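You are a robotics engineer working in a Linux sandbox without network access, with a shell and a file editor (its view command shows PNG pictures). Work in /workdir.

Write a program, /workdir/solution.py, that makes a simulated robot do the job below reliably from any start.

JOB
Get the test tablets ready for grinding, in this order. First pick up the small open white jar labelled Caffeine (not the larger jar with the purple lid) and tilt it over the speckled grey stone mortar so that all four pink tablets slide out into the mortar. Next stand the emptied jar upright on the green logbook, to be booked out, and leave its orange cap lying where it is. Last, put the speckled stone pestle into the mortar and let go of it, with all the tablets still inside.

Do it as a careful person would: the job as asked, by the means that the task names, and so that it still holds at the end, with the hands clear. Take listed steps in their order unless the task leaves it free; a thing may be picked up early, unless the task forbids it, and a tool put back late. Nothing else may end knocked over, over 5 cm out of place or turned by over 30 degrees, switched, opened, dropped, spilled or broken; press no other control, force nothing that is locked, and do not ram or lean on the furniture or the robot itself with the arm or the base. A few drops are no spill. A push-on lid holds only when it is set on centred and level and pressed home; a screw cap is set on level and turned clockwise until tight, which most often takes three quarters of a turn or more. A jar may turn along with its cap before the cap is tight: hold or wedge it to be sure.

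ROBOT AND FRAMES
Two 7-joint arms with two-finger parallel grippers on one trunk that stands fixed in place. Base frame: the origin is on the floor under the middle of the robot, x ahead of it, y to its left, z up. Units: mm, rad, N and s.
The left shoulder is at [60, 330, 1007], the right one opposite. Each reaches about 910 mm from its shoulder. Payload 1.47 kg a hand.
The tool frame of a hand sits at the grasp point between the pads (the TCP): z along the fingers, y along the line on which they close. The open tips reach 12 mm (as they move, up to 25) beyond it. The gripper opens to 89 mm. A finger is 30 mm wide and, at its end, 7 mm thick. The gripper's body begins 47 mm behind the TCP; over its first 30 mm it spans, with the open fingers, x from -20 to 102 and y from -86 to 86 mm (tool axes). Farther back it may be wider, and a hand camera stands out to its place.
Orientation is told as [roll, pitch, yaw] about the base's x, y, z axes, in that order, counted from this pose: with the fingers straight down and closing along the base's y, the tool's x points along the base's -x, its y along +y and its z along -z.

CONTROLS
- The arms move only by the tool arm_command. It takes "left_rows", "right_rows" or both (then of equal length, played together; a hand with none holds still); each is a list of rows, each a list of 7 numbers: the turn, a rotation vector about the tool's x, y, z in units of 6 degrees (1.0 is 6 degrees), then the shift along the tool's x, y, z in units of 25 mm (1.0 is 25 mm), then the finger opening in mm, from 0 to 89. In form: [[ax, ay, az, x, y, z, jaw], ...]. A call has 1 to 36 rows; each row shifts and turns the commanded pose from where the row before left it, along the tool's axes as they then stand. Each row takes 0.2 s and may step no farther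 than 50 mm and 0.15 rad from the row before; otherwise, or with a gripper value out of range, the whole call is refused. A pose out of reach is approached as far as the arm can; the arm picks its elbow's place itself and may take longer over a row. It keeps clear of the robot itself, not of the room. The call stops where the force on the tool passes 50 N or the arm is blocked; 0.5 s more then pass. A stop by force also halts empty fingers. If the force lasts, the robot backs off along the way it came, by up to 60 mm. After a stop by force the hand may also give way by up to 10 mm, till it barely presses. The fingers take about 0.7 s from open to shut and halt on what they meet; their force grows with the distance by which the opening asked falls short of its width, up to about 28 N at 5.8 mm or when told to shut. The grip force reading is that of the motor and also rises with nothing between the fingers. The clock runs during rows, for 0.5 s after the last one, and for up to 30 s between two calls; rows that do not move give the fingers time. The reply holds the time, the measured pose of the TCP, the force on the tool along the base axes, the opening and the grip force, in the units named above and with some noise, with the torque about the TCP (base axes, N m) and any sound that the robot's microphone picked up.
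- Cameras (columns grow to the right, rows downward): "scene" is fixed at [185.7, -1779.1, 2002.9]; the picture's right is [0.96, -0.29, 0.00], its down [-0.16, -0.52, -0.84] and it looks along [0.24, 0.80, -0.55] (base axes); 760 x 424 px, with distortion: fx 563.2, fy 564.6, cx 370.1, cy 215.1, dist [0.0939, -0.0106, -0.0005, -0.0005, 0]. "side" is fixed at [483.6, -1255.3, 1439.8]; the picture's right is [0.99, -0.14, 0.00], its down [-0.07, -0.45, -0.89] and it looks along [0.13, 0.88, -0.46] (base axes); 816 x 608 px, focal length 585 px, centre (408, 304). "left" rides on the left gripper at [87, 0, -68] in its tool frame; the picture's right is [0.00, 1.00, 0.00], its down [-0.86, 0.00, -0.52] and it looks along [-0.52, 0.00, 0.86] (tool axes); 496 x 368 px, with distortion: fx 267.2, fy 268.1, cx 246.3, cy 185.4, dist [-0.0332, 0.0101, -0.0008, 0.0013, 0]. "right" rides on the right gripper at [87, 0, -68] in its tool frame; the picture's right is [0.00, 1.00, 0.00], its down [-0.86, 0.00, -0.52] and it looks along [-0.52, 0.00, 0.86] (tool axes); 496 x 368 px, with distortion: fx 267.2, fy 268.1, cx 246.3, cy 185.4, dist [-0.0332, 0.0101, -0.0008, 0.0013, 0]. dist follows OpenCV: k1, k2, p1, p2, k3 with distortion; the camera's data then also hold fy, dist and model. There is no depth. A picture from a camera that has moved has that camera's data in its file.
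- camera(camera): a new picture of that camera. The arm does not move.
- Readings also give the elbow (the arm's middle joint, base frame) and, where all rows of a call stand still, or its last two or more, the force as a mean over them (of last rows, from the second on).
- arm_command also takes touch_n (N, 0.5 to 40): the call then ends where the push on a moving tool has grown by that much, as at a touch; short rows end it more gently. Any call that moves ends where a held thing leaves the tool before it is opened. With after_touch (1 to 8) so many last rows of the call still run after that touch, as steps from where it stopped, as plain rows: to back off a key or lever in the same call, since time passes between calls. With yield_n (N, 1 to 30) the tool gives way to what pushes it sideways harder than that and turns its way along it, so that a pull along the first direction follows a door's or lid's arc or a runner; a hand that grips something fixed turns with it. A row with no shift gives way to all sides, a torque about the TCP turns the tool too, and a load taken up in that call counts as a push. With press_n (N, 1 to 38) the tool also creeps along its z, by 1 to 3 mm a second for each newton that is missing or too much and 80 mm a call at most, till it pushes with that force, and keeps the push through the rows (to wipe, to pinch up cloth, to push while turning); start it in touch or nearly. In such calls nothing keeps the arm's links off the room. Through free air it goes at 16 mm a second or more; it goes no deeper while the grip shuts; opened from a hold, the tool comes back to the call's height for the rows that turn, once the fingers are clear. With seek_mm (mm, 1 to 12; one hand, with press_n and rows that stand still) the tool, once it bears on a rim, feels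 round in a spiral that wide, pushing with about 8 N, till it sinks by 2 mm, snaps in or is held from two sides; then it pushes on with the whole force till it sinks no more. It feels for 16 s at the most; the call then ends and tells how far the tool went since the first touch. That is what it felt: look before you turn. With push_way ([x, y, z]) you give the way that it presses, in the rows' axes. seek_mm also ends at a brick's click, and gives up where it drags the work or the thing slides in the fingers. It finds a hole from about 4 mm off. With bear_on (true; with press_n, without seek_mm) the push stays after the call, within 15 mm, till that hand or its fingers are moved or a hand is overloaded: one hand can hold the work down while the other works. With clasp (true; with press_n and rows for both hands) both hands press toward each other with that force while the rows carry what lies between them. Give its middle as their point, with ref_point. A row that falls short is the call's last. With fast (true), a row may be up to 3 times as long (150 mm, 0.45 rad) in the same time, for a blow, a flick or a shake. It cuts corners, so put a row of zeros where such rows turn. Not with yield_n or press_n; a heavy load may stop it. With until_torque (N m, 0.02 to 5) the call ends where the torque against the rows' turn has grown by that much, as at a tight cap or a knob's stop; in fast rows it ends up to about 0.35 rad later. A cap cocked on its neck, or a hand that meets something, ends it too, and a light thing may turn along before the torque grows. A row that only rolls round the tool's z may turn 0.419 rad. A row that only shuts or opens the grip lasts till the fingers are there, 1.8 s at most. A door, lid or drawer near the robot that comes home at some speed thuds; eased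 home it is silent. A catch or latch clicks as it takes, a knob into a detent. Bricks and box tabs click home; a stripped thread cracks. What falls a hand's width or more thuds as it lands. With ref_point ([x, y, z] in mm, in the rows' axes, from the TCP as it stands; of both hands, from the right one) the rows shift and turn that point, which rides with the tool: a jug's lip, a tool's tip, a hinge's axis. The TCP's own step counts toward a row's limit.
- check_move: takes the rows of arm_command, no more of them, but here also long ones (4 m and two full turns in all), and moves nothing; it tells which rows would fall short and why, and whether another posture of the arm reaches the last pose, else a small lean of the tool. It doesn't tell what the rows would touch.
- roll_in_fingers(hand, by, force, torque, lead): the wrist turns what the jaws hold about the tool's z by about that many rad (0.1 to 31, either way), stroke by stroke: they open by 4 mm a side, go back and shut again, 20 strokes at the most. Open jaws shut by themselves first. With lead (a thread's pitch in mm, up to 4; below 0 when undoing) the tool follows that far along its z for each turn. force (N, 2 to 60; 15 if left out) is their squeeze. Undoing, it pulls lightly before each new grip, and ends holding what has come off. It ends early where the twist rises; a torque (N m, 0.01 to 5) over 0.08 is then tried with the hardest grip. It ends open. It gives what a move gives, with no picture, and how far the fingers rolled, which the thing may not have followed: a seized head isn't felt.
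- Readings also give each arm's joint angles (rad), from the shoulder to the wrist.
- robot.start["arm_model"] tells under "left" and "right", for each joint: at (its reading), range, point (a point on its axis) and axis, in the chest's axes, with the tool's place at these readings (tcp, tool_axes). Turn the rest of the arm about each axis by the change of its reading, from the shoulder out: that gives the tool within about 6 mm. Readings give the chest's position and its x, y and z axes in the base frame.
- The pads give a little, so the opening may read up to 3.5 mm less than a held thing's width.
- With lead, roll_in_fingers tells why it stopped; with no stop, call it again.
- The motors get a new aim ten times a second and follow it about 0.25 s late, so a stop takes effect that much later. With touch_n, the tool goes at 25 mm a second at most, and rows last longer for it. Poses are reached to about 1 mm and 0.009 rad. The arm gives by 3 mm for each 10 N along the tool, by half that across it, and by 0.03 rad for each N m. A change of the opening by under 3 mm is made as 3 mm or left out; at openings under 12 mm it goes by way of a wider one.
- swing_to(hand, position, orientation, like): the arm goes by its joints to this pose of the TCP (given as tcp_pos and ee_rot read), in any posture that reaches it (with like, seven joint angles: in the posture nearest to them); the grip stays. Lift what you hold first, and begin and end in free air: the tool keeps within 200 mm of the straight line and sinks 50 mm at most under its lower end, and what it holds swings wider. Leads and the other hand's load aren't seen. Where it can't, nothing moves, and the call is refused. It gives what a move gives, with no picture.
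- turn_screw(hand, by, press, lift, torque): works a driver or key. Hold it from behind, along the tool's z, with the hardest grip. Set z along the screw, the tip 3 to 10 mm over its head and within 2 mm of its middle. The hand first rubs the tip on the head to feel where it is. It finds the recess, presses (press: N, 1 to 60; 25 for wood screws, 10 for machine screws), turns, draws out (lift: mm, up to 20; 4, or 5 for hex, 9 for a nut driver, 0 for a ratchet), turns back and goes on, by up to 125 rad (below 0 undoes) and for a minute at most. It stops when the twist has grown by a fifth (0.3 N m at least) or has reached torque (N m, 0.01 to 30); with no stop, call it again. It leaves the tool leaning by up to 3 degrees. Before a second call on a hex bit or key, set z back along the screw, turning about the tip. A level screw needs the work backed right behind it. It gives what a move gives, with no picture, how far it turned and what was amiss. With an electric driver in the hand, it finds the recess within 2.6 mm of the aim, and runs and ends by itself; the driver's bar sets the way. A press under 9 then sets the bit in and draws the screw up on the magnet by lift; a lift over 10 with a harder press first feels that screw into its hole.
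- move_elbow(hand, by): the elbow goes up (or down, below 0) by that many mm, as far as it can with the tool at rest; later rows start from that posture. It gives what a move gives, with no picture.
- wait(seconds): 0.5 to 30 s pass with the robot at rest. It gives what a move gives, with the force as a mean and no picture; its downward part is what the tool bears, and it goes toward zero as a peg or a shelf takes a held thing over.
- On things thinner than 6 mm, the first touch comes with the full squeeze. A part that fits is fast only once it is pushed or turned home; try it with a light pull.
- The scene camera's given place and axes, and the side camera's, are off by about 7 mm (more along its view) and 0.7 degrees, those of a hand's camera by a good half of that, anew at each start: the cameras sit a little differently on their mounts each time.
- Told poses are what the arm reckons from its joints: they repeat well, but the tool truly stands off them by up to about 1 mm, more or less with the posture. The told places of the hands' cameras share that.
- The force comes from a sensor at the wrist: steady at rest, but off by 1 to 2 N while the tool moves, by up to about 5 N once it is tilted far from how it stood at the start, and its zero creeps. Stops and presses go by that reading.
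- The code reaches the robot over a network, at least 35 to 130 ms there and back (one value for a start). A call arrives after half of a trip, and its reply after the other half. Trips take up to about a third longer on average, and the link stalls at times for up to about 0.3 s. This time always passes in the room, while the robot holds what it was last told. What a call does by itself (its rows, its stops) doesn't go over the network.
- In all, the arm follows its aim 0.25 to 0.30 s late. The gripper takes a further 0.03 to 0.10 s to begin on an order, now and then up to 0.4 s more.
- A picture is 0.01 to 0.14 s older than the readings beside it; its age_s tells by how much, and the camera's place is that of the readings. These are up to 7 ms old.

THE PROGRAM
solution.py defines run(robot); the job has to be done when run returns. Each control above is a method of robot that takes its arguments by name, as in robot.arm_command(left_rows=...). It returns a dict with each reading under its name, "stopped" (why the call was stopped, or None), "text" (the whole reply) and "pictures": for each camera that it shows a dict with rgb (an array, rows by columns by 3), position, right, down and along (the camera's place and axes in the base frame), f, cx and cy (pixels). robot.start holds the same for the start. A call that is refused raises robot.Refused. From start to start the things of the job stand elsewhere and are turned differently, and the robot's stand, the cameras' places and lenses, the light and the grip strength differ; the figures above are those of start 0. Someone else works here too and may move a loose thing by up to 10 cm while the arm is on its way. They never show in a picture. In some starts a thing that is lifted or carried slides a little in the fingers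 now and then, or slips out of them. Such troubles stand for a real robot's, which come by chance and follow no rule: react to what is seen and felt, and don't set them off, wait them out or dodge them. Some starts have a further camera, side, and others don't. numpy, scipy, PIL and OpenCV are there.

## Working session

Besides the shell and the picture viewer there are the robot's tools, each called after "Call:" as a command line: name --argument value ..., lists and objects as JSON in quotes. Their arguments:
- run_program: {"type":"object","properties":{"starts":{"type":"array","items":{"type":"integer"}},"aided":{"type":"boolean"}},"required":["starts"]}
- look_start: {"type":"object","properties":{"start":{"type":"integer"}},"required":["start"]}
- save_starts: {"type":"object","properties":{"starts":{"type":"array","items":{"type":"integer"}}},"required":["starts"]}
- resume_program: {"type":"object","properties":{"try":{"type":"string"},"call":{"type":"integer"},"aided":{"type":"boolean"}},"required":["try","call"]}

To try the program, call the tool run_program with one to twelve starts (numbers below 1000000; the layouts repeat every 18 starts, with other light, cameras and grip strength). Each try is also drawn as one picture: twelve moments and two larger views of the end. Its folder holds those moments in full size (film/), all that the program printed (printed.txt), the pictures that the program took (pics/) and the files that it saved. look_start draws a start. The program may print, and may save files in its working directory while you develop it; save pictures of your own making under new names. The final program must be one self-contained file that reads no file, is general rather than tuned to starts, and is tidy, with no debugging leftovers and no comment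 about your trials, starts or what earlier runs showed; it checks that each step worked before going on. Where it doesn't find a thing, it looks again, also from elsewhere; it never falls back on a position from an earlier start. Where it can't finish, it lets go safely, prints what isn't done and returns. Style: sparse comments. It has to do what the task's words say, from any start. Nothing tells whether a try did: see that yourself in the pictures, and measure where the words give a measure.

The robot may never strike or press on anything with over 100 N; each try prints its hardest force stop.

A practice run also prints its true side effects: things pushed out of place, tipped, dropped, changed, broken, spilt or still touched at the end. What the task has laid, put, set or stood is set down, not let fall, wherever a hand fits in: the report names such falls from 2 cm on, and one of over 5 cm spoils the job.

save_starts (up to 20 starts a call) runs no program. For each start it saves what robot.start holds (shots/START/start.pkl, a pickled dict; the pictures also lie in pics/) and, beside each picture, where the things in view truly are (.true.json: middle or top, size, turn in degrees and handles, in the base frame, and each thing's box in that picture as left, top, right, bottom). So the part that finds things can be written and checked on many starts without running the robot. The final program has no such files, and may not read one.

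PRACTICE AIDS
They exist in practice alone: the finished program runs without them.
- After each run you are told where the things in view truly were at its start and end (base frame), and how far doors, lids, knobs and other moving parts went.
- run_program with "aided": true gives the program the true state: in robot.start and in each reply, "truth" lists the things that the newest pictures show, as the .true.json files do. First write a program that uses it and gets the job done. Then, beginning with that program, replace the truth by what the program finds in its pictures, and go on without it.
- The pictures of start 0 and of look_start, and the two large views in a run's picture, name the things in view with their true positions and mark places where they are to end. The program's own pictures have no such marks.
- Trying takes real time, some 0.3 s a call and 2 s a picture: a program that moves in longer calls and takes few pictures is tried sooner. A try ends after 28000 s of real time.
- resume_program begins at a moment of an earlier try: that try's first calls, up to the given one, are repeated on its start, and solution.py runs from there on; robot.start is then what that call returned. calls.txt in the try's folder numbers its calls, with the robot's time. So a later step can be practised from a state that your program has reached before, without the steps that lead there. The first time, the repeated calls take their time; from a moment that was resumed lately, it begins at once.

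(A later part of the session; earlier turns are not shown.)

```bash
cd /workdir && wc -l src/* dev/* && cat build.sh && cat src/a_geometry.py src/b_vision.py
```

```text
   165 src/a_geometry.py
   316 src/b_vision.py
   173 src/c_arm.py
   373 src/d_job.py
   145 dev/a_old.py
   146 dev/c_old.py
    14 dev/data.py
    22 dev/e1.py
    36 dev/e2.py
    16 dev/e3.py
    22 dev/e4.py
     6 dev/ed.py
    23 dev/geo.py
   146 dev/job_aided.py
    12 dev/k1.py
    26 dev/kin0.py
     2 dev/lg.sh
    54 dev/lib0.py
    26 dev/load.py
    10 dev/mont.py
     8 dev/s1.py
    11 dev/s2.py
    21 dev/s3.py
    16 dev/s4.py
    19 dev/slips.py
    19 dev/sum.py
    72 dev/trace.py
  1899 total
#!/bin/sh
cd /workdir; cat src/a_geometry.py src/b_vision.py src/c_arm.py src/d_job.py > solution.py
for f in "$@"; do cat dev/$f.py >> solution.py; done
python3 -m py_compile solution.py && wc -l solution.py
"""Pours the tablets into the mortar, stands the jar on the logbook and puts the pestle in the mortar."""
from copy import copy
from itertools import product

import cv2
import numpy as np
from scipy import ndimage
from scipy.spatial.transform import Rotation

rad = np.radians
UP = np.array([0.0, 0.0, 1.0])
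MIRROR = np.array([1, -1, 1])
FINGERS_DOWN = np.diag([-1.0, 1.0, -1.0])
LENS, LENS_PITCH = np.array([87.0, 0.0, -68.0]), rad(31)

BENCH = 850.0
CRUISE = BENCH + 250
# Room left under a load, should it slide down in the fingers.
SAG = 28.0
BOOK_SIZE, BOOK_TOP = np.array([155.0, 210.0]), BENCH + 13
TABLETS, TABLET_RADIUS = 4, 7.5

# Round things, as (place along the axis, radius).
JAR = np.array([(0, 23), (5, 27), (50, 27), (60, 22.5), (72, 22.5)], float)
MORTAR = np.array([(0, 40), (14, 38), (32, 53), (50, 61), (70, 64), (90, 64)], float)
PESTLE = np.array([(-19.5, 5), (-14, 13.5), (-6, 18.5), (5, 19.5), (30, 16.5), (56, 13.5), (125, 13.5), (131, 9)], float)
BIG_JAR = np.array([(0, 40), (85, 40)], float)
CAP = np.array([(0, 26), (16, 26)], float)
JAR_HEIGHT, JAR_BORE, JAR_FLOOR = 72.0, 19.5, (4.0, 24.0)
MORTAR_HEIGHT, MORTAR_BORE, MORTAR_FLOOR = 90.0, 52.0, 24.0
PESTLE_DROOP, PESTLE_LEAN, PESTLE_SEAT = rad(-2.5), rad(45), 47.0


class Setback(Exception):
    """A step did not work out and may be tried again."""


def unit(v):
    return v / np.maximum(np.linalg.norm(v, axis=-1, keepdims=True), 1e-9)


def turn(vector):
    return Rotation.from_rotvec(vector).as_matrix()


def rotvec(matrix):
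    return Rotation.from_matrix(matrix).as_rotvec()


def heading(azimuth, rise=0.0):
    return np.array([np.cos(azimuth) * np.cos(rise), np.sin(azimuth) * np.cos(rise), np.sin(rise)])


def azimuth_of(vector):
    return np.arctan2(vector[1], vector[0])


def tool_axes(azimuth, pitch, roll=0.0):
    """Fingers toward azimuth and pitch below level; without roll the camera is on top."""
    z, x = heading(azimuth, -pitch), heading(azimuth, np.pi / 2 - pitch)
    return np.column_stack([x, np.cross(z, x), z]) @ turn([0, 0, roll])


def pose(position, axes=np.eye(3)):
    position = np.asarray(position, float)
    result = np.tile(np.eye(4), position.shape[:-1] + (1, 1))
    result[..., :3, :3], result[..., :3, 3] = axes, position
    return result


def shifted(start, by):
    return pose(start[..., :3, 3] + by, start[..., :3, :3])


def placed(frame, points):
    return points @ np.swapaxes(frame[..., :3, :3], -1, -2) + frame[..., None, :3, 3]


def between(a, b, count):
    steps = np.arange(1, count + 1)[:, None] / count
    axes = a[:3, :3] @ turn(steps * rotvec(a[:3, :3].T @ b[:3, :3]))
    return list(pose(a[:3, 3] + steps * (b[:3, 3] - a[:3, 3]), axes))


def box(*values):
    return np.array(list(product(*values)), float)


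class Solid:
    """A round thing: its profile, the point from which the profile counts, and its axis."""

    def __init__(self, profile, origin, axis=UP):
        self.profile, self.origin, self.axis = profile, np.array(origin, float), unit(np.array(axis, float))
        self.ends = profile[[0, -1], 0]
        self.middle = self.at(self.ends.mean())
        self.upright = self.axis[2] > 0.9

    def at(self, along):
        return self.origin + along * self.axis

    def radius(self, along):
        return np.interp(along, *self.profile.T)

    def moved(self, frame):
        return Solid(self.profile, placed(frame, self.origin[None])[0], frame[:3, :3] @ self.axis)

    def ring(self, along, radius, count=24):
        first = unit(np.cross(self.axis, np.eye(3)[np.argmin(np.abs(self.axis))]))
        angles = np.arange(count)[:, None] * 2 * np.pi / count
        return self.at(along) + radius * (np.cos(angles) * first + np.sin(angles) * np.cross(self.axis, first))

    def surface(self, count=12, spacing=25):
        places = np.union1d(self.profile[:, 0], np.arange(*self.ends, spacing))
        return np.vstack([self.ring(along, self.radius(along), count) for along in places])

    def posts(self):
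        """Upright cylinders (x, y, radius, top) that cover it."""
        if self.upright:
            return [(*self.origin[:2], self.profile[:, 1].max(), self.at(self.ends[1])[2])]
        return [(*self.at(along)[:2], self.radius(along), self.at(along)[2] + self.radius(along))
                for along in np.linspace(*self.ends, 8)]


def resting(profile, middle=(0, 0), azimuth=None, floor=BENCH):
    """The thing on a level top, upright or lying with its axis toward azimuth."""
    if azimuth is None:
        return Solid(profile, [*middle[:2], floor])
    axis = heading(azimuth, PESTLE_DROOP if profile is PESTLE else 0)
    return Solid(profile, [*(middle[:2] - axis[:2] * profile[[0, -1], 0].mean()), floor + profile[:, 1].max()], axis)


def finger_points(jaw):
    tip, half, knuckle = 24 - 12 * (jaw / 89) ** 2.5, jaw / 2, 52 + 0.41 * jaw
    return np.vstack([box((-15, 0, 15), (half, half + 7), (tip, tip - 20, tip - 40)),
                      box((-10, 10), (half + 16,), (tip - 9, tip - 40)),
                      box((-12, 12), ((knuckle + half + 16) / 2,), (tip - 57,)),
                      box((-12, 12), (knuckle,), (tip - 70, tip - 88))])


def hand_points(jaw):
    """Points on the outside of the hand and its camera, in the tool frame."""
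    parts = [finger_points(jaw), box((-58,), (0, 18), (-85, -104, -123)), [(65, 5, -102), (50, 5, -112)]]
    for z, x in ((-50, 25), (-85, 30), (-120, 35), (-155, 38)):
        parts += [box((-x, x), (0, 22, 42), (z,)), [(0, 51, z)]]
    parts += [box((x,), (0, 13), (z,)) for x, z in ((98, -68), (110, -89), (77, -81), (89, -101))]
    points = np.vstack(parts)
    return np.unique(np.vstack([points, points * MIRROR]), axis=0)


def beside(points, posts):
    return np.hypot(points[..., None, 0] - posts[:, 0], points[..., None, 1] - posts[:, 1]) - posts[:, 2]


def clearance(points, posts):
    """Distance of each point from the nearest post."""
    side, over = beside(points, posts), points[..., None, 2] - posts[:, 3]
    return (np.hypot(np.maximum(side, 0), np.maximum(over, 0)) + np.minimum(np.maximum(side, over), 0)).min(-1)


def shortfall(points, posts, margin):
    """How far each set of points has to rise to keep the margin from the posts."""
    limit = posts[:, 3] + margin - 8 * np.maximum(beside(points, posts) - margin, 0)
    return (limit.max(-1) - points[..., 2]).max(-1)


CELL = 2.0
GRID = np.stack(np.meshgrid(np.arange(380, 1100, CELL), np.arange(-900, 750, CELL), indexing="ij"), -1)
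# Colours, as ranges of hue and of chroma.
GREEN, PURPLE, ORANGE, PINK = (100, 140, 0.25, 0.8), (-105, -70, 0.35, 0.9), (25, 47, 0.8, 2.0), (-17, 23, 0.14, 0.45)


def blur(image, sigma):
    return cv2.GaussianBlur(image.astype(np.float32), (0, 0), sigma)


def sample(image, pixels):
    """Values at the pixels, NaN outside the image."""
    pixels = np.array(pixels, np.float32, ndmin=3)
    return cv2.remap(image.astype(np.float32), pixels, None, cv2.INTER_LINEAR, borderValue=np.nan)


def fill(shape, pieces):
    """Mask of the convex hulls of several sets of pixels."""
    mask = np.zeros(shape, np.uint8)
    for piece in pieces:
        corners = np.round(16 * np.clip(piece, -5000, 5000)).astype(np.int32)
        cv2.fillConvexPoly(mask, cv2.convexHull(corners), 1, shift=4)
    return mask > 0


def footprint(offsets):
    half = int(np.abs(offsets[:, :2]).max() / CELL) + 12
    return fill((2 * half + 1,) * 2, [offsets[:, 1::-1] / CELL + half])


def average(layer, mask):
    kernel = (mask / mask.sum()).astype(np.float32)
    return cv2.filter2D(np.nan_to_num(layer.astype(np.float32)), -1, kernel, borderType=cv2.BORDER_CONSTANT)


def coverage(plan, mask):
    return average(plan, mask) / np.maximum(average(np.isfinite(plan), mask), 0.55)


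def merged(plans):
    seen = np.isfinite(plans).sum(0)
    return np.where(seen, np.nansum(plans, 0) / np.maximum(seen, 1), np.nan)


class View:
    """A hand camera's picture, free of distortion and colour cast."""

    def __init__(self, picture):
        self.eye = np.array(picture["position"], float)
        self.axes = np.array([picture["right"], picture["down"], picture["along"]], float)
        self.focal = np.array([picture["f"], picture.get("fy", picture["f"])])
        self.centre = np.array([picture["cx"], picture["cy"]])
        self.shape = picture["rgb"].shape[:2]
        lens = np.vstack([np.column_stack([np.diag(self.focal), self.centre]), UP])
        source = cv2.initUndistortRectifyMap(lens, np.array(picture.get("dist", [0.0] * 5)), None, lens,
                                             self.shape[::-1], cv2.CV_32FC1)
        rgb = np.log(cv2.remap(picture["rgb"].astype(np.float32), *source, cv2.INTER_LINEAR,
                               borderMode=cv2.BORDER_REPLICATE) + 8)
        light = rgb.mean(2)
        self.light = light - np.percentile(light, 35)
        tint, cast = blur(rgb - light[..., None], 1), np.zeros(3)
        for share in (70, 50):
            apart = np.linalg.norm(tint - cast, axis=2)
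            cast = np.median(tint[apart <= np.percentile(apart, share)], axis=0)
        red, green, blue = np.moveaxis(tint - cast, 2, 0)
        self.hue = np.degrees(np.arctan2(0.866 * (green - blue), red - (green + blue) / 2))
        self.chroma = np.linalg.norm(tint - cast, axis=2)
        self.hidden = np.zeros(self.shape, bool)

    def project(self, points):
        local = (points - self.eye) @ self.axes.T
        return local[..., :2] / np.maximum(local[..., 2:], 5) * self.focal + self.centre

    def rays(self, pixels):
        return np.insert((pixels - self.centre) / self.focal, 2, 1, axis=-1) @ self.axes

    def without(self, *bodies):
        """The same view, with these sets of points hiding what is behind them."""
        view = copy(self)
        mask = fill(self.shape, [self.project(body) for body in bodies])
        view.hidden = self.hidden | ndimage.binary_dilation(mask, iterations=5)
        return view

    def in_sight(self, points):
        return sample(self.hidden, self.project(points))[0] == 0

    def colour(self, first, last, least, most):
        return (self.hue > first) & (self.hue < last) & (self.chroma > least) & (self.chroma < most)

    def plan(self, image, height):
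        """The image as it would lie on a level plane, NaN where that is out of sight."""
        return sample(np.where(self.hidden, np.nan, image), self.project(np.insert(GRID, 2, height, axis=-1)))

    def material(self, profile, height):
        """Plan of how much each place looks like the jar's white plastic, or like speckled stone."""
        grey = self.plan(np.clip((0.2 - self.chroma) / 0.08, 0, 1), height)
        light = np.nan_to_num(self.plan(self.light, height))
        if profile is JAR:
            return grey * np.clip(light - 0.3, 0, 1)
        levels = np.clip(70 * (light + 1), 0, 255).astype(np.uint8)
        speckle = blur(cv2.absdiff(levels, cv2.medianBlur(levels, 9)), 1.5) / 70
        return grey * np.clip((speckle - 0.05) / 0.06, 0, 1)

    def edges(self, solid):
        """Points on the solid's visible edges, with the way in the picture from its material to the plain side."""
        rings = [self.project(solid.ring(along, radius, 40)) for along, radius in solid.profile]
        covered = fill(self.shape, [np.vstack(pair) for pair in zip(rings, rings[1:])])
        if covered.sum() < 100:
            return np.zeros((0, 3)), np.zeros((0, 2))
        borders = cv2.findContours(covered.astype(np.uint8), cv2.RETR_EXTERNAL, cv2.CHAIN_APPROX_NONE)[0]
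        border = ndimage.gaussian_filter1d(max(borders, key=len)[:, 0].astype(float), 2, axis=0, mode="wrap")
        border += 0.5 * unit(border - border.mean(0))
        rays = self.rays(border[np.linspace(0, len(border), 100, endpoint=False).astype(int)])
        skin = solid.surface(24, 6)
        nearest = skin[np.argmax(unit(rays) @ unit(skin - self.eye).T, axis=1)]
        loops = [self.eye + rays * ((nearest - self.eye) @ self.axes[2])[:, None]]
        if solid.profile is JAR and unit(self.eye - solid.at(JAR_HEIGHT)) @ solid.axis > 0.25:
            loops += [solid.ring(JAR_HEIGHT, JAR_BORE, 50), solid.ring(*JAR_FLOOR, 50)]
        points, normals = [], []
        for index, loop in enumerate(loops):
            pixels = self.project(loop)
            normal = unit((np.roll(pixels, 1, 0) - np.roll(pixels, -1, 0))[:, ::-1] * [1, -1])
            normal *= np.sign(np.sum(normal * (pixels - pixels.mean(0)))) * (-1 if index else 1)
            seen = sample(self.hidden, [pixels + 3 * normal, pixels - 3 * normal]).sum(0) == 0
            if index == 2:
                sight = self.eye - loop
                passing = loop + sight * ((JAR_HEIGHT - JAR_FLOOR[0]) / (sight @ solid.axis))[:, None]
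                seen &= np.linalg.norm(passing - solid.at(JAR_HEIGHT), axis=1) < JAR_BORE - 2
            points.append(loop[seen])
            normals.append(normal[seen])
        return np.vstack(points), np.vstack(normals)

    def fit(self, solid, shifts, spins=(), about=None):
        """Moves the solid onto its edges, by about these shifts and spins at most; also tells how well they match."""
        moves = np.array([(*shift, 0, 0, 0) for shift in shifts] + [(0, 0, 0, *spin) for spin in spins])
        count = {3: 9, 4: 7}.get(len(moves), 5)
        trials = box(*[np.linspace(-1, 1, count)] * len(moves)) @ moves
        spacing = 2 * np.linalg.norm(moves, axis=1).max() / (count - 1)
        while True:
            points, normals = self.edges(solid)
            if len(points) < 25:
                return solid, 0.0
            pivot, axes = solid.middle if about is None else solid.at(about), turn(trials[:, 3:])
            frames = pose(pivot + trials[:, :3] - axes @ pivot, axes)
            blurred = 0.55 * spacing * self.focal[0] / np.linalg.norm(points.mean(0) - self.eye)
            width = max(blurred, 1.5)
            light, pixels = blur(self.light, 0.4 * width), self.project(placed(frames, points))
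            inside, outside, beyond = (sample(light, pixels + k * width * normals) for k in (-1, 1, 2.5))
            step = inside - outside if solid.profile is JAR else np.abs(inside - outside)
            scores = np.nan_to_num(np.tanh(step / 0.3) - 0.6 * np.tanh(np.abs(outside - beyond) / 0.3)).mean(1)
            solid = solid.moved(frames[np.argmax(scores)])
            if blurred < 0.8:
                return solid, scores.max()
            trials, spacing = trials * np.repeat([0.5, 0.7], 3), spacing * 0.5

    def tablets(self, ring):
        """How many tablets show through a ring of points."""
        pink = self.colour(*PINK) & fill(self.shape, [self.project(ring)]) & ~self.hidden
        radius = TABLET_RADIUS * self.focal[0] / (np.linalg.norm(ring.mean(0) - self.eye) + 55)
        left, count = (blur(pink, 1) > 0.5).astype(np.uint8), 0
        while True:
            depth = cv2.distanceTransform(left, cv2.DIST_L2, 5)
            if depth.max() < 0.3 * radius:
                return count
            cv2.circle(left, cv2.minMaxLoc(depth)[3], round(1.15 * radius), 0, -1)
            count += 1


def likeness(plan, solid):
    """For each place of the solid's middle, how much fuller its footprint is than the ground round it."""
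    inside = footprint(solid.surface(24) - solid.middle)
    around = coverage(plan, ndimage.binary_dilation(inside, iterations=9) & ~ndimage.binary_dilation(inside, iterations=3))
    if solid.profile is JAR and solid.upright:
        lip = footprint(solid.ring(0, JAR_BORE + 3) - solid.origin)
        mouth = ndimage.binary_erosion(lip, iterations=3)
        return coverage(plan, lip & ~mouth) - (around + coverage(plan, mouth)) / 2
    return coverage(plan, inside) - around


def candidates(views, profile, azimuths, count):
    """The likeliest poses of a resting thing."""
    poses = [resting(profile, azimuth=azimuth) for azimuth in azimuths]
    height = poses[0].at(poses[0].ends[1])[2] if poses[0].upright else poses[0].middle[2]
    plan = merged([view.material(profile, height) for view in views])
    scores = np.stack([likeness(plan, solid) for solid in poses], -1)
    best = scores.max(-1)
    peaks = map(tuple, np.argwhere((best == ndimage.maximum_filter(best, 25)) & (best > 0.15)))
    for cell in sorted(peaks, key=lambda cell: -best[cell])[:count]:
        azimuth = azimuths[np.argmax(scores[cell])]
        for way in [None] if azimuth is None else [azimuth, azimuth + np.pi]:
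            yield resting(profile, GRID[cell], way)


def find_patch(views, colour, height, outlines, near):
    """Place, outline and share seen of the coloured patch that agrees best with the views."""
    plan = 2 * merged([view.plan(view.colour(*colour), height) for view in views]) - 1
    scores = np.stack([average(plan, footprint(outline)) for outline in outlines], -1)
    pull = 0 if near is None else 1e-4 * np.linalg.norm(GRID - near[:2], axis=-1, keepdims=True)
    *cell, index = np.unravel_index(np.argmax(scores - pull), scores.shape)
    return GRID[tuple(cell)], outlines[index], scores[(*cell, index)]


class Scene:
    """Where the things on the bench are, as last seen."""

    LYING = rad(np.arange(0, 180, 15))
    # Profile, ways of resting and least match of the edges.
    KINDS = {"mortar": (MORTAR, [[None]], 0.4), "jar": (JAR, [[None], LYING], 0.4), "pestle": (PESTLE, [LYING], 0.52)}

    def __init__(self, views):
        self.things, self.book = {}, None
        bright = merged([view.plan(view.light > 0.4, BENCH) for view in views])
        profile = np.nansum(bright, 1) / np.maximum(np.isfinite(bright).sum(1), 100)
        self.edge = GRID[np.argmax(profile[:150] - profile[6:156]) + 3, 0, 0]
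        self.find_book(views, 0.3)
        self.find_lids(views)
        for name in self.KINDS:
            self.search(name, views)
        if "mortar" in self and "pestle" not in self:
            self.find_pestle_in_mortar(views, rad(np.arange(0, 360, 30)), 0.57)
        self.clutter = self.map_clutter(views)

    def __contains__(self, name):
        return self.book is not None if name == "logbook" else name in self.things

    def find_book(self, views, least):
        corners = box((-0.5, 0.5), (-0.5, 0.5), (0,)) * [*BOOK_SIZE, 0]
        outlines = [corners @ turn(azimuth * UP) for azimuth in rad(np.arange(0, 180, 6))]
        place, outline, share = find_patch(views, GREEN, BOOK_TOP, outlines, None if self.book is None else self.book.mean(0))
        if share > least:
            self.book = outline + [*place, BOOK_TOP]
        return share > least

    def find_lids(self, views):
        for name, profile, colour in (("big jar", BIG_JAR, PURPLE), ("cap", CAP, ORANGE)):
            disc = Solid(profile, np.zeros(3)).ring(0, profile[0, 1])
            place, _, share = find_patch(views, colour, BENCH + profile[-1, 0] - 8, [disc], None)
            if share > 0.6:
                self.things[name] = resting(profile, place)

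    def map_clutter(self, views):
        """Plan of the distance from whatever else stands out on the bench."""
        known = [thing.surface() for thing in self.things.values()] + ([] if self.book is None else [self.book])
        plan = merged([view.without(*known).plan((view.light > 0.5) | (view.chroma > 0.25), BENCH + 5) for view in views])
        taken = ndimage.binary_opening((plan > 0.7) & (GRID[..., 0] > self.edge + 20), iterations=3)
        return CELL * ndimage.distance_transform_edt(~taken)

    def from_clutter(self, points):
        cells = np.moveaxis((points[..., :2] - GRID[0, 0]) / CELL, -1, 0)
        return ndimage.map_coordinates(self.clutter, cells, order=0, mode="nearest")

    def inside_book(self, point):
        if self.book is None:
            return -np.inf
        return cv2.pointPolygonTest(cv2.convexHull(self.book[:, :2].astype(np.float32)), point[:2].tolist(), True)

    def floor(self, point):
        return BOOK_TOP if self.inside_book(point) > 0 else BENCH

    def settle(self, solid, view):
        """Fits a resting thing. The camera's place is least sure along its view, so the fit may slide that way."""
        def grounded(thing):
            rest = resting(thing.profile, thing.middle, None if thing.upright else 0, self.floor(thing.middle))
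            return thing.moved(pose(ray * (rest.origin - thing.origin)[2] / ray[2]))

        ray = unit(solid.middle - view.eye)
        found, match = view.fit(grounded(solid), [*12 * np.eye(3)[:2], 5 * ray], [] if solid.upright else [rad(9) * UP])
        return grounded(found), match

    def unobscured(self, name, view):
        return view.without(self.things["mortar"].surface()) if name == "pestle" and "mortar" in self.things else view

    def search(self, name, views):
        profile, ways, best = self.KINDS[name]
        views = [self.unobscured(name, view) for view in views]
        for azimuths in ways:
            found = False
            for guess in candidates(views, profile, azimuths, 5):
                seeing = [view for view in views if view.in_sight(guess.surface()).mean() > 0.5]
                seeing.sort(key=lambda view: np.linalg.norm(guess.middle - view.eye))
                if not seeing or guess.middle[0] < self.edge - 20:
                    continue
                fits, matches = zip(*(self.settle(guess, view) for view in seeing[:2]))
                match = (max(matches) + np.mean(matches)) / 2
                if match > best:
                    found, best, self.things[name] = True, match, fits[int(matches[-1] > matches[0] + 0.15)]
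            if found:
                return True
        return False

    def track(self, name, view, least=None):
        """Brings a thing's place up to date, if it is still about where it was."""
        found, match = self.settle(self.things[name], self.unobscured(name, view))
        if match > (least or self.KINDS[name][2]):
            self.things[name] = found
            return True
        return False

    def find_pestle_in_mortar(self, views, azimuths, least):
        """Looks for the pestle leaning in the mortar, with its handle over the rim toward one of the azimuths."""
        mortar = self.things["mortar"]
        for view, azimuth in product(views, azimuths):
            guess = Solid(PESTLE, mortar.at(PESTLE_SEAT), heading(azimuth, PESTLE_LEAN))
            aside = heading(azimuth + np.pi / 2)
            matches = [part.fit(guess, [12 * guess.axis, 6 * aside], [rad(18) * UP, rad(9) * aside], 0)[1]
                       for part in (view, view.without(mortar.ring(MORTAR_HEIGHT, MORTAR_BORE)))]
            if np.mean(matches) > least:
                self.things["pestle"] = guess
                return True
        return False

    def posts(self, *but):
        posts = [post for name, thing in self.things.items() if name not in but for post in thing.posts()]
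        return np.array(posts + [(0, 0, 1, 0)], float)
```

```bash
cd /workdir && cat src/c_arm.py
```

```text
def way_in(grasp):
    """The poses that lead to a grasp: high up, above it, near it and at it."""
    near = shifted(grasp, 23 * UP - 50 * grasp[:3, 2])
    above = shifted(near, 100 * UP - 20 * grasp[:3, 2])
    return [shifted(above, max(CRUISE - above[2, 3], 0) * UP - 20 * grasp[:3, 2]), above, near, grasp]


class Arm:
    """One arm: its kinematics, its moves and what it holds."""

    def __init__(self, robot, hand):
        self.robot, self.hand = robot, hand
        model = robot.start["arm_model"][hand]
        chest = pose(robot.start["chest position"], np.array(robot.start["chest axes"]).T)
        self.zero = np.array(model["at"])
        self.low, self.high = np.array(model["range"]).T
        self.points = placed(chest, np.array(model["point"]))
        self.axes = unit(np.array(model["axis"]) @ chest[:3, :3].T)
        self.tool = chest @ pose(model["tcp"], turn(rotvec(np.array(model["tool_axes"]).T)))
        self.jaw, self.load, self.load_gap, self.lens_error = 89.0, None, 0.0, np.zeros(3)
        self.set_down = False
        self.read(robot.start)

    def read(self, reply):
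        axes = Rotation.from_euler("xyz", reply[f"{self.hand}_ee_rot"]).as_matrix() @ FINGERS_DOWN
        self.pose = pose(reply[f"{self.hand}_tcp_pos"], axes)
        self.position, self.facing = self.pose[:3, 3], azimuth_of(axes[:, 2])
        self.joints = np.array(reply[f"{self.hand}_joint angles"])
        self.gap = reply[f"{self.hand}_finger_gap"]
        if self.load and self.gap < self.load_gap - 14:
            self.load = None
            raise Setback("the load slipped out of the fingers")
        return reply.get("stopped")

    def bearing(self, point):
        return azimuth_of(point - self.points[0])

    def held(self):
        return self.load.moved(self.pose)

    def along(self):
        return -self.load.origin @ self.load.axis

    def lowest(self):
        return self.held().surface()[:, 2].min()

    def body(self, poses, sag=0.0):
        """Points on the hand and its load at these poses, with the load hanging lower by sag."""
        load = placed(poses, self.load.surface()) - np.multiply.outer(sag, UP)[..., None, :]
        return np.concatenate([placed(poses, hand_points(self.gap)), load], axis=-2)

    def forward(self, joints):
        """Tool poses, joint points and joint axes for a batch of postures."""
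        frame = pose(np.zeros((len(joints), 3)))
        points, axes = [], []
        for point, axis, angle in zip(self.points, self.axes, (joints - self.zero).T):
            points.append(frame[:, :3, :3] @ point + frame[:, :3, 3])
            axes.append(frame[:, :3, :3] @ axis)
            turned = turn(np.outer(angle, axis))
            frame = frame @ pose(point - turned @ point, turned)
        return frame @ self.tool, np.stack(points, 1), np.stack(axes, 1)

    def solve(self, goals, joints, rounds):
        for _ in range(rounds):
            tool, points, axes = self.forward(joints)
            miss = np.hstack([(goals - tool)[:, :3, 3] / 300, rotvec(goals[:, :3, :3] @ tool[:, :3, :3].swapaxes(1, 2))])
            effect = np.concatenate([np.cross(axes, tool[:, None, :3, 3] - points) / 300, axes], 2)
            step = (effect @ np.linalg.solve(effect.swapaxes(1, 2) @ effect + 3e-4 * np.eye(6), miss[..., None]))[..., 0]
            step /= np.maximum(1, np.abs(step).max(1, keepdims=True) / 0.3)
            joints = np.clip(joints + step, self.low, self.high)
        return joints, np.linalg.norm(miss, axis=1)

    def postures(self, goals, swivel=0.0):
        """An elbow-up posture for each goal, with the elbow leaning to one side by swivel."""
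        seeds = np.tile([0, 0.4, 0, 1.7, 0, 0.6, 0.0], (len(goals), 1))
        seeds[:, 0] = [self.bearing(goal[:3, 3] - 200 * goal[:3, 2]) for goal in goals]
        seeds[:, 0] = seeds[:, 0] * np.sign(self.axes[0, 2]) + swivel
        seeds[:, 2] = -swivel
        for _ in range(2):
            twist = rotvec(self.forward(seeds)[0][:, :3, :3].swapaxes(1, 2) @ goals[:, :3, :3])[:, 2]
            seeds[:, 6] += twist * np.sign(self.axes[6] @ self.tool[:3, 2])
        seeds[:, 6] = np.clip(seeds[:, 6], -2.9, 2.9)
        return self.solve(goals, seeds, 30)[0]

    def rate(self, paths, joints, posts, body):
        """Cost of following each path from its posture: joint travel, joint limits and lack of room."""
        travel, miss = np.zeros((2, len(paths)))
        slack, room = np.full((2, len(paths)), np.inf)
        for goals in paths.swapaxes(0, 1):
            before = joints
            joints, error = self.solve(goals, joints, 5)
            travel, miss = travel + np.abs(joints - before).max(1), np.maximum(miss, error)
            slack = np.min([slack, (joints - self.low).min(1), (self.high - joints).min(1), joints[:, 3] - 0.45], axis=0)
            _, points, axes = self.forward(joints)
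            wrist, forearm = points[:, 4], unit(points[:, 4] - points[:, 3])
            links = np.stack([points[:, 3], wrist, wrist - 150 * forearm, wrist + 65 * axes[:, 5], wrist - 65 * axes[:, 5],
                              goals[:, :3, 3] - 190 * goals[:, :3, 2], goals[:, :3, 3] - 260 * goals[:, :3, 2]], 1)
            hand = placed(goals, body)
            room = np.min([room, clearance(hand, posts).min(1), 5 * (hand[..., 2].min(1) - BENCH),
                           clearance(links, posts).min(1) - 48, links[..., 2].min(1) - BENCH - 48], axis=0)
        cost = travel + 20 * np.maximum(0.2 - slack, 0) + 0.03 * np.maximum(22 - room, 0) ** 2
        return np.where((miss < 0.01) & (room > 3), cost, np.inf)

    def choose(self, paths, costs, posts, body):
        """The cheapest of the paths that the arm can follow from where it is."""
        costs = costs + self.rate(np.array(paths), np.tile(self.joints, (len(paths), 1)), posts, body)
        for index in np.argsort(costs)[:10]:
            if np.isfinite(costs[index]) and self.reaches(paths[index]):
                return list(paths[index])
        raise Setback(f"the {self.hand} arm has no clear way")

    def rows(self, path, stride, swivel):
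        rows, now = [], self.pose
        for goal in path:
            step = np.linalg.inv(now) @ goal
            count = max(np.linalg.norm(step[:3, 3]) / stride, np.linalg.norm(rotvec(step[:3, :3])) / swivel, 1)
            for stop in between(now, goal, int(np.ceil(count))):
                step, now = np.linalg.inv(now) @ stop, stop
                rows.append([*(rotvec(step[:3, :3]) / rad(6)).tolist(), *(step[:3, 3] / 25).tolist(), self.jaw])
        return rows

    def reaches(self, path):
        rows = self.rows(path[::-1][::len(path) // 37 + 1][::-1], 4000, 4)
        try:
            return "fall short" not in self.robot.check_move(**{f"{self.hand}_rows": rows})["text"]
        except self.robot.Refused:
            return False

    def follow(self, path, stride=35.0, swivel=0.145, leeway=8.0, **feel):
        """Moves along the poses; tells whether a touch, if asked to feel for one, ended the move."""
        rows = self.rows(path, stride, swivel)
        for first in range(0, len(rows), 36):
            stopped = self.read(self.robot.arm_command(**{f"{self.hand}_rows": rows[first:first + 36]}, **feel))
            if stopped and feel and "as much as was asked" in stopped:
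                return True
            if stopped:
                raise Setback(f"the {self.hand} arm was {stopped.split(';')[0]}")
        if np.linalg.norm(self.position - path[-1][:3, 3]) > leeway:
            raise Setback(f"the {self.hand} arm fell short")
        return False

    def swing(self, goal, like=None):
        like = self.postures(goal[None])[0] if like is None else like
        if np.abs(like - self.joints).max() < 0.1 and np.allclose(goal[:3, 3], self.position, atol=5):
            return True
        angles = Rotation.from_matrix(goal[:3, :3] @ FINGERS_DOWN).as_euler("xyz")
        try:
            return not self.read(self.robot.swing_to(hand=self.hand, position=goal[:3, 3].tolist(),
                                                     orientation=angles.tolist(), like=like.tolist()))
        except self.robot.Refused:
            return False

    def rise(self):
        """Takes the empty hand back and up, clear of everything on the bench."""
        if self.position[2] < CRUISE - 30:
            self.follow(way_in(self.pose)[-2::-1], leeway=np.inf)
        for _ in range(5):
            if self.position[2] < CRUISE - 30:
                self.follow([shifted(self.pose, 60 * UP - 40 * heading(self.bearing(self.position)))], leeway=np.inf)

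    def set_jaw(self, opening):
        self.jaw, self.load = float(opening), None
        self.read(self.robot.arm_command(**{f"{self.hand}_rows": [[0, 0, 0, 0, 0, 0, self.jaw]]}))

    def grip(self, thing, width):
        self.set_jaw(0)
        self.set_down = False
        if abs(self.gap + 1.5 - width) > 6:
            raise Setback(f"the fingers closed to {self.gap} mm on a thing of {width:.0f} mm")
        local = thing.moved(np.linalg.inv(self.pose))
        self.load, self.load_gap = Solid(thing.profile, local.origin * [1, 0, 1], local.axis * [1, 0, 1]), self.gap
```

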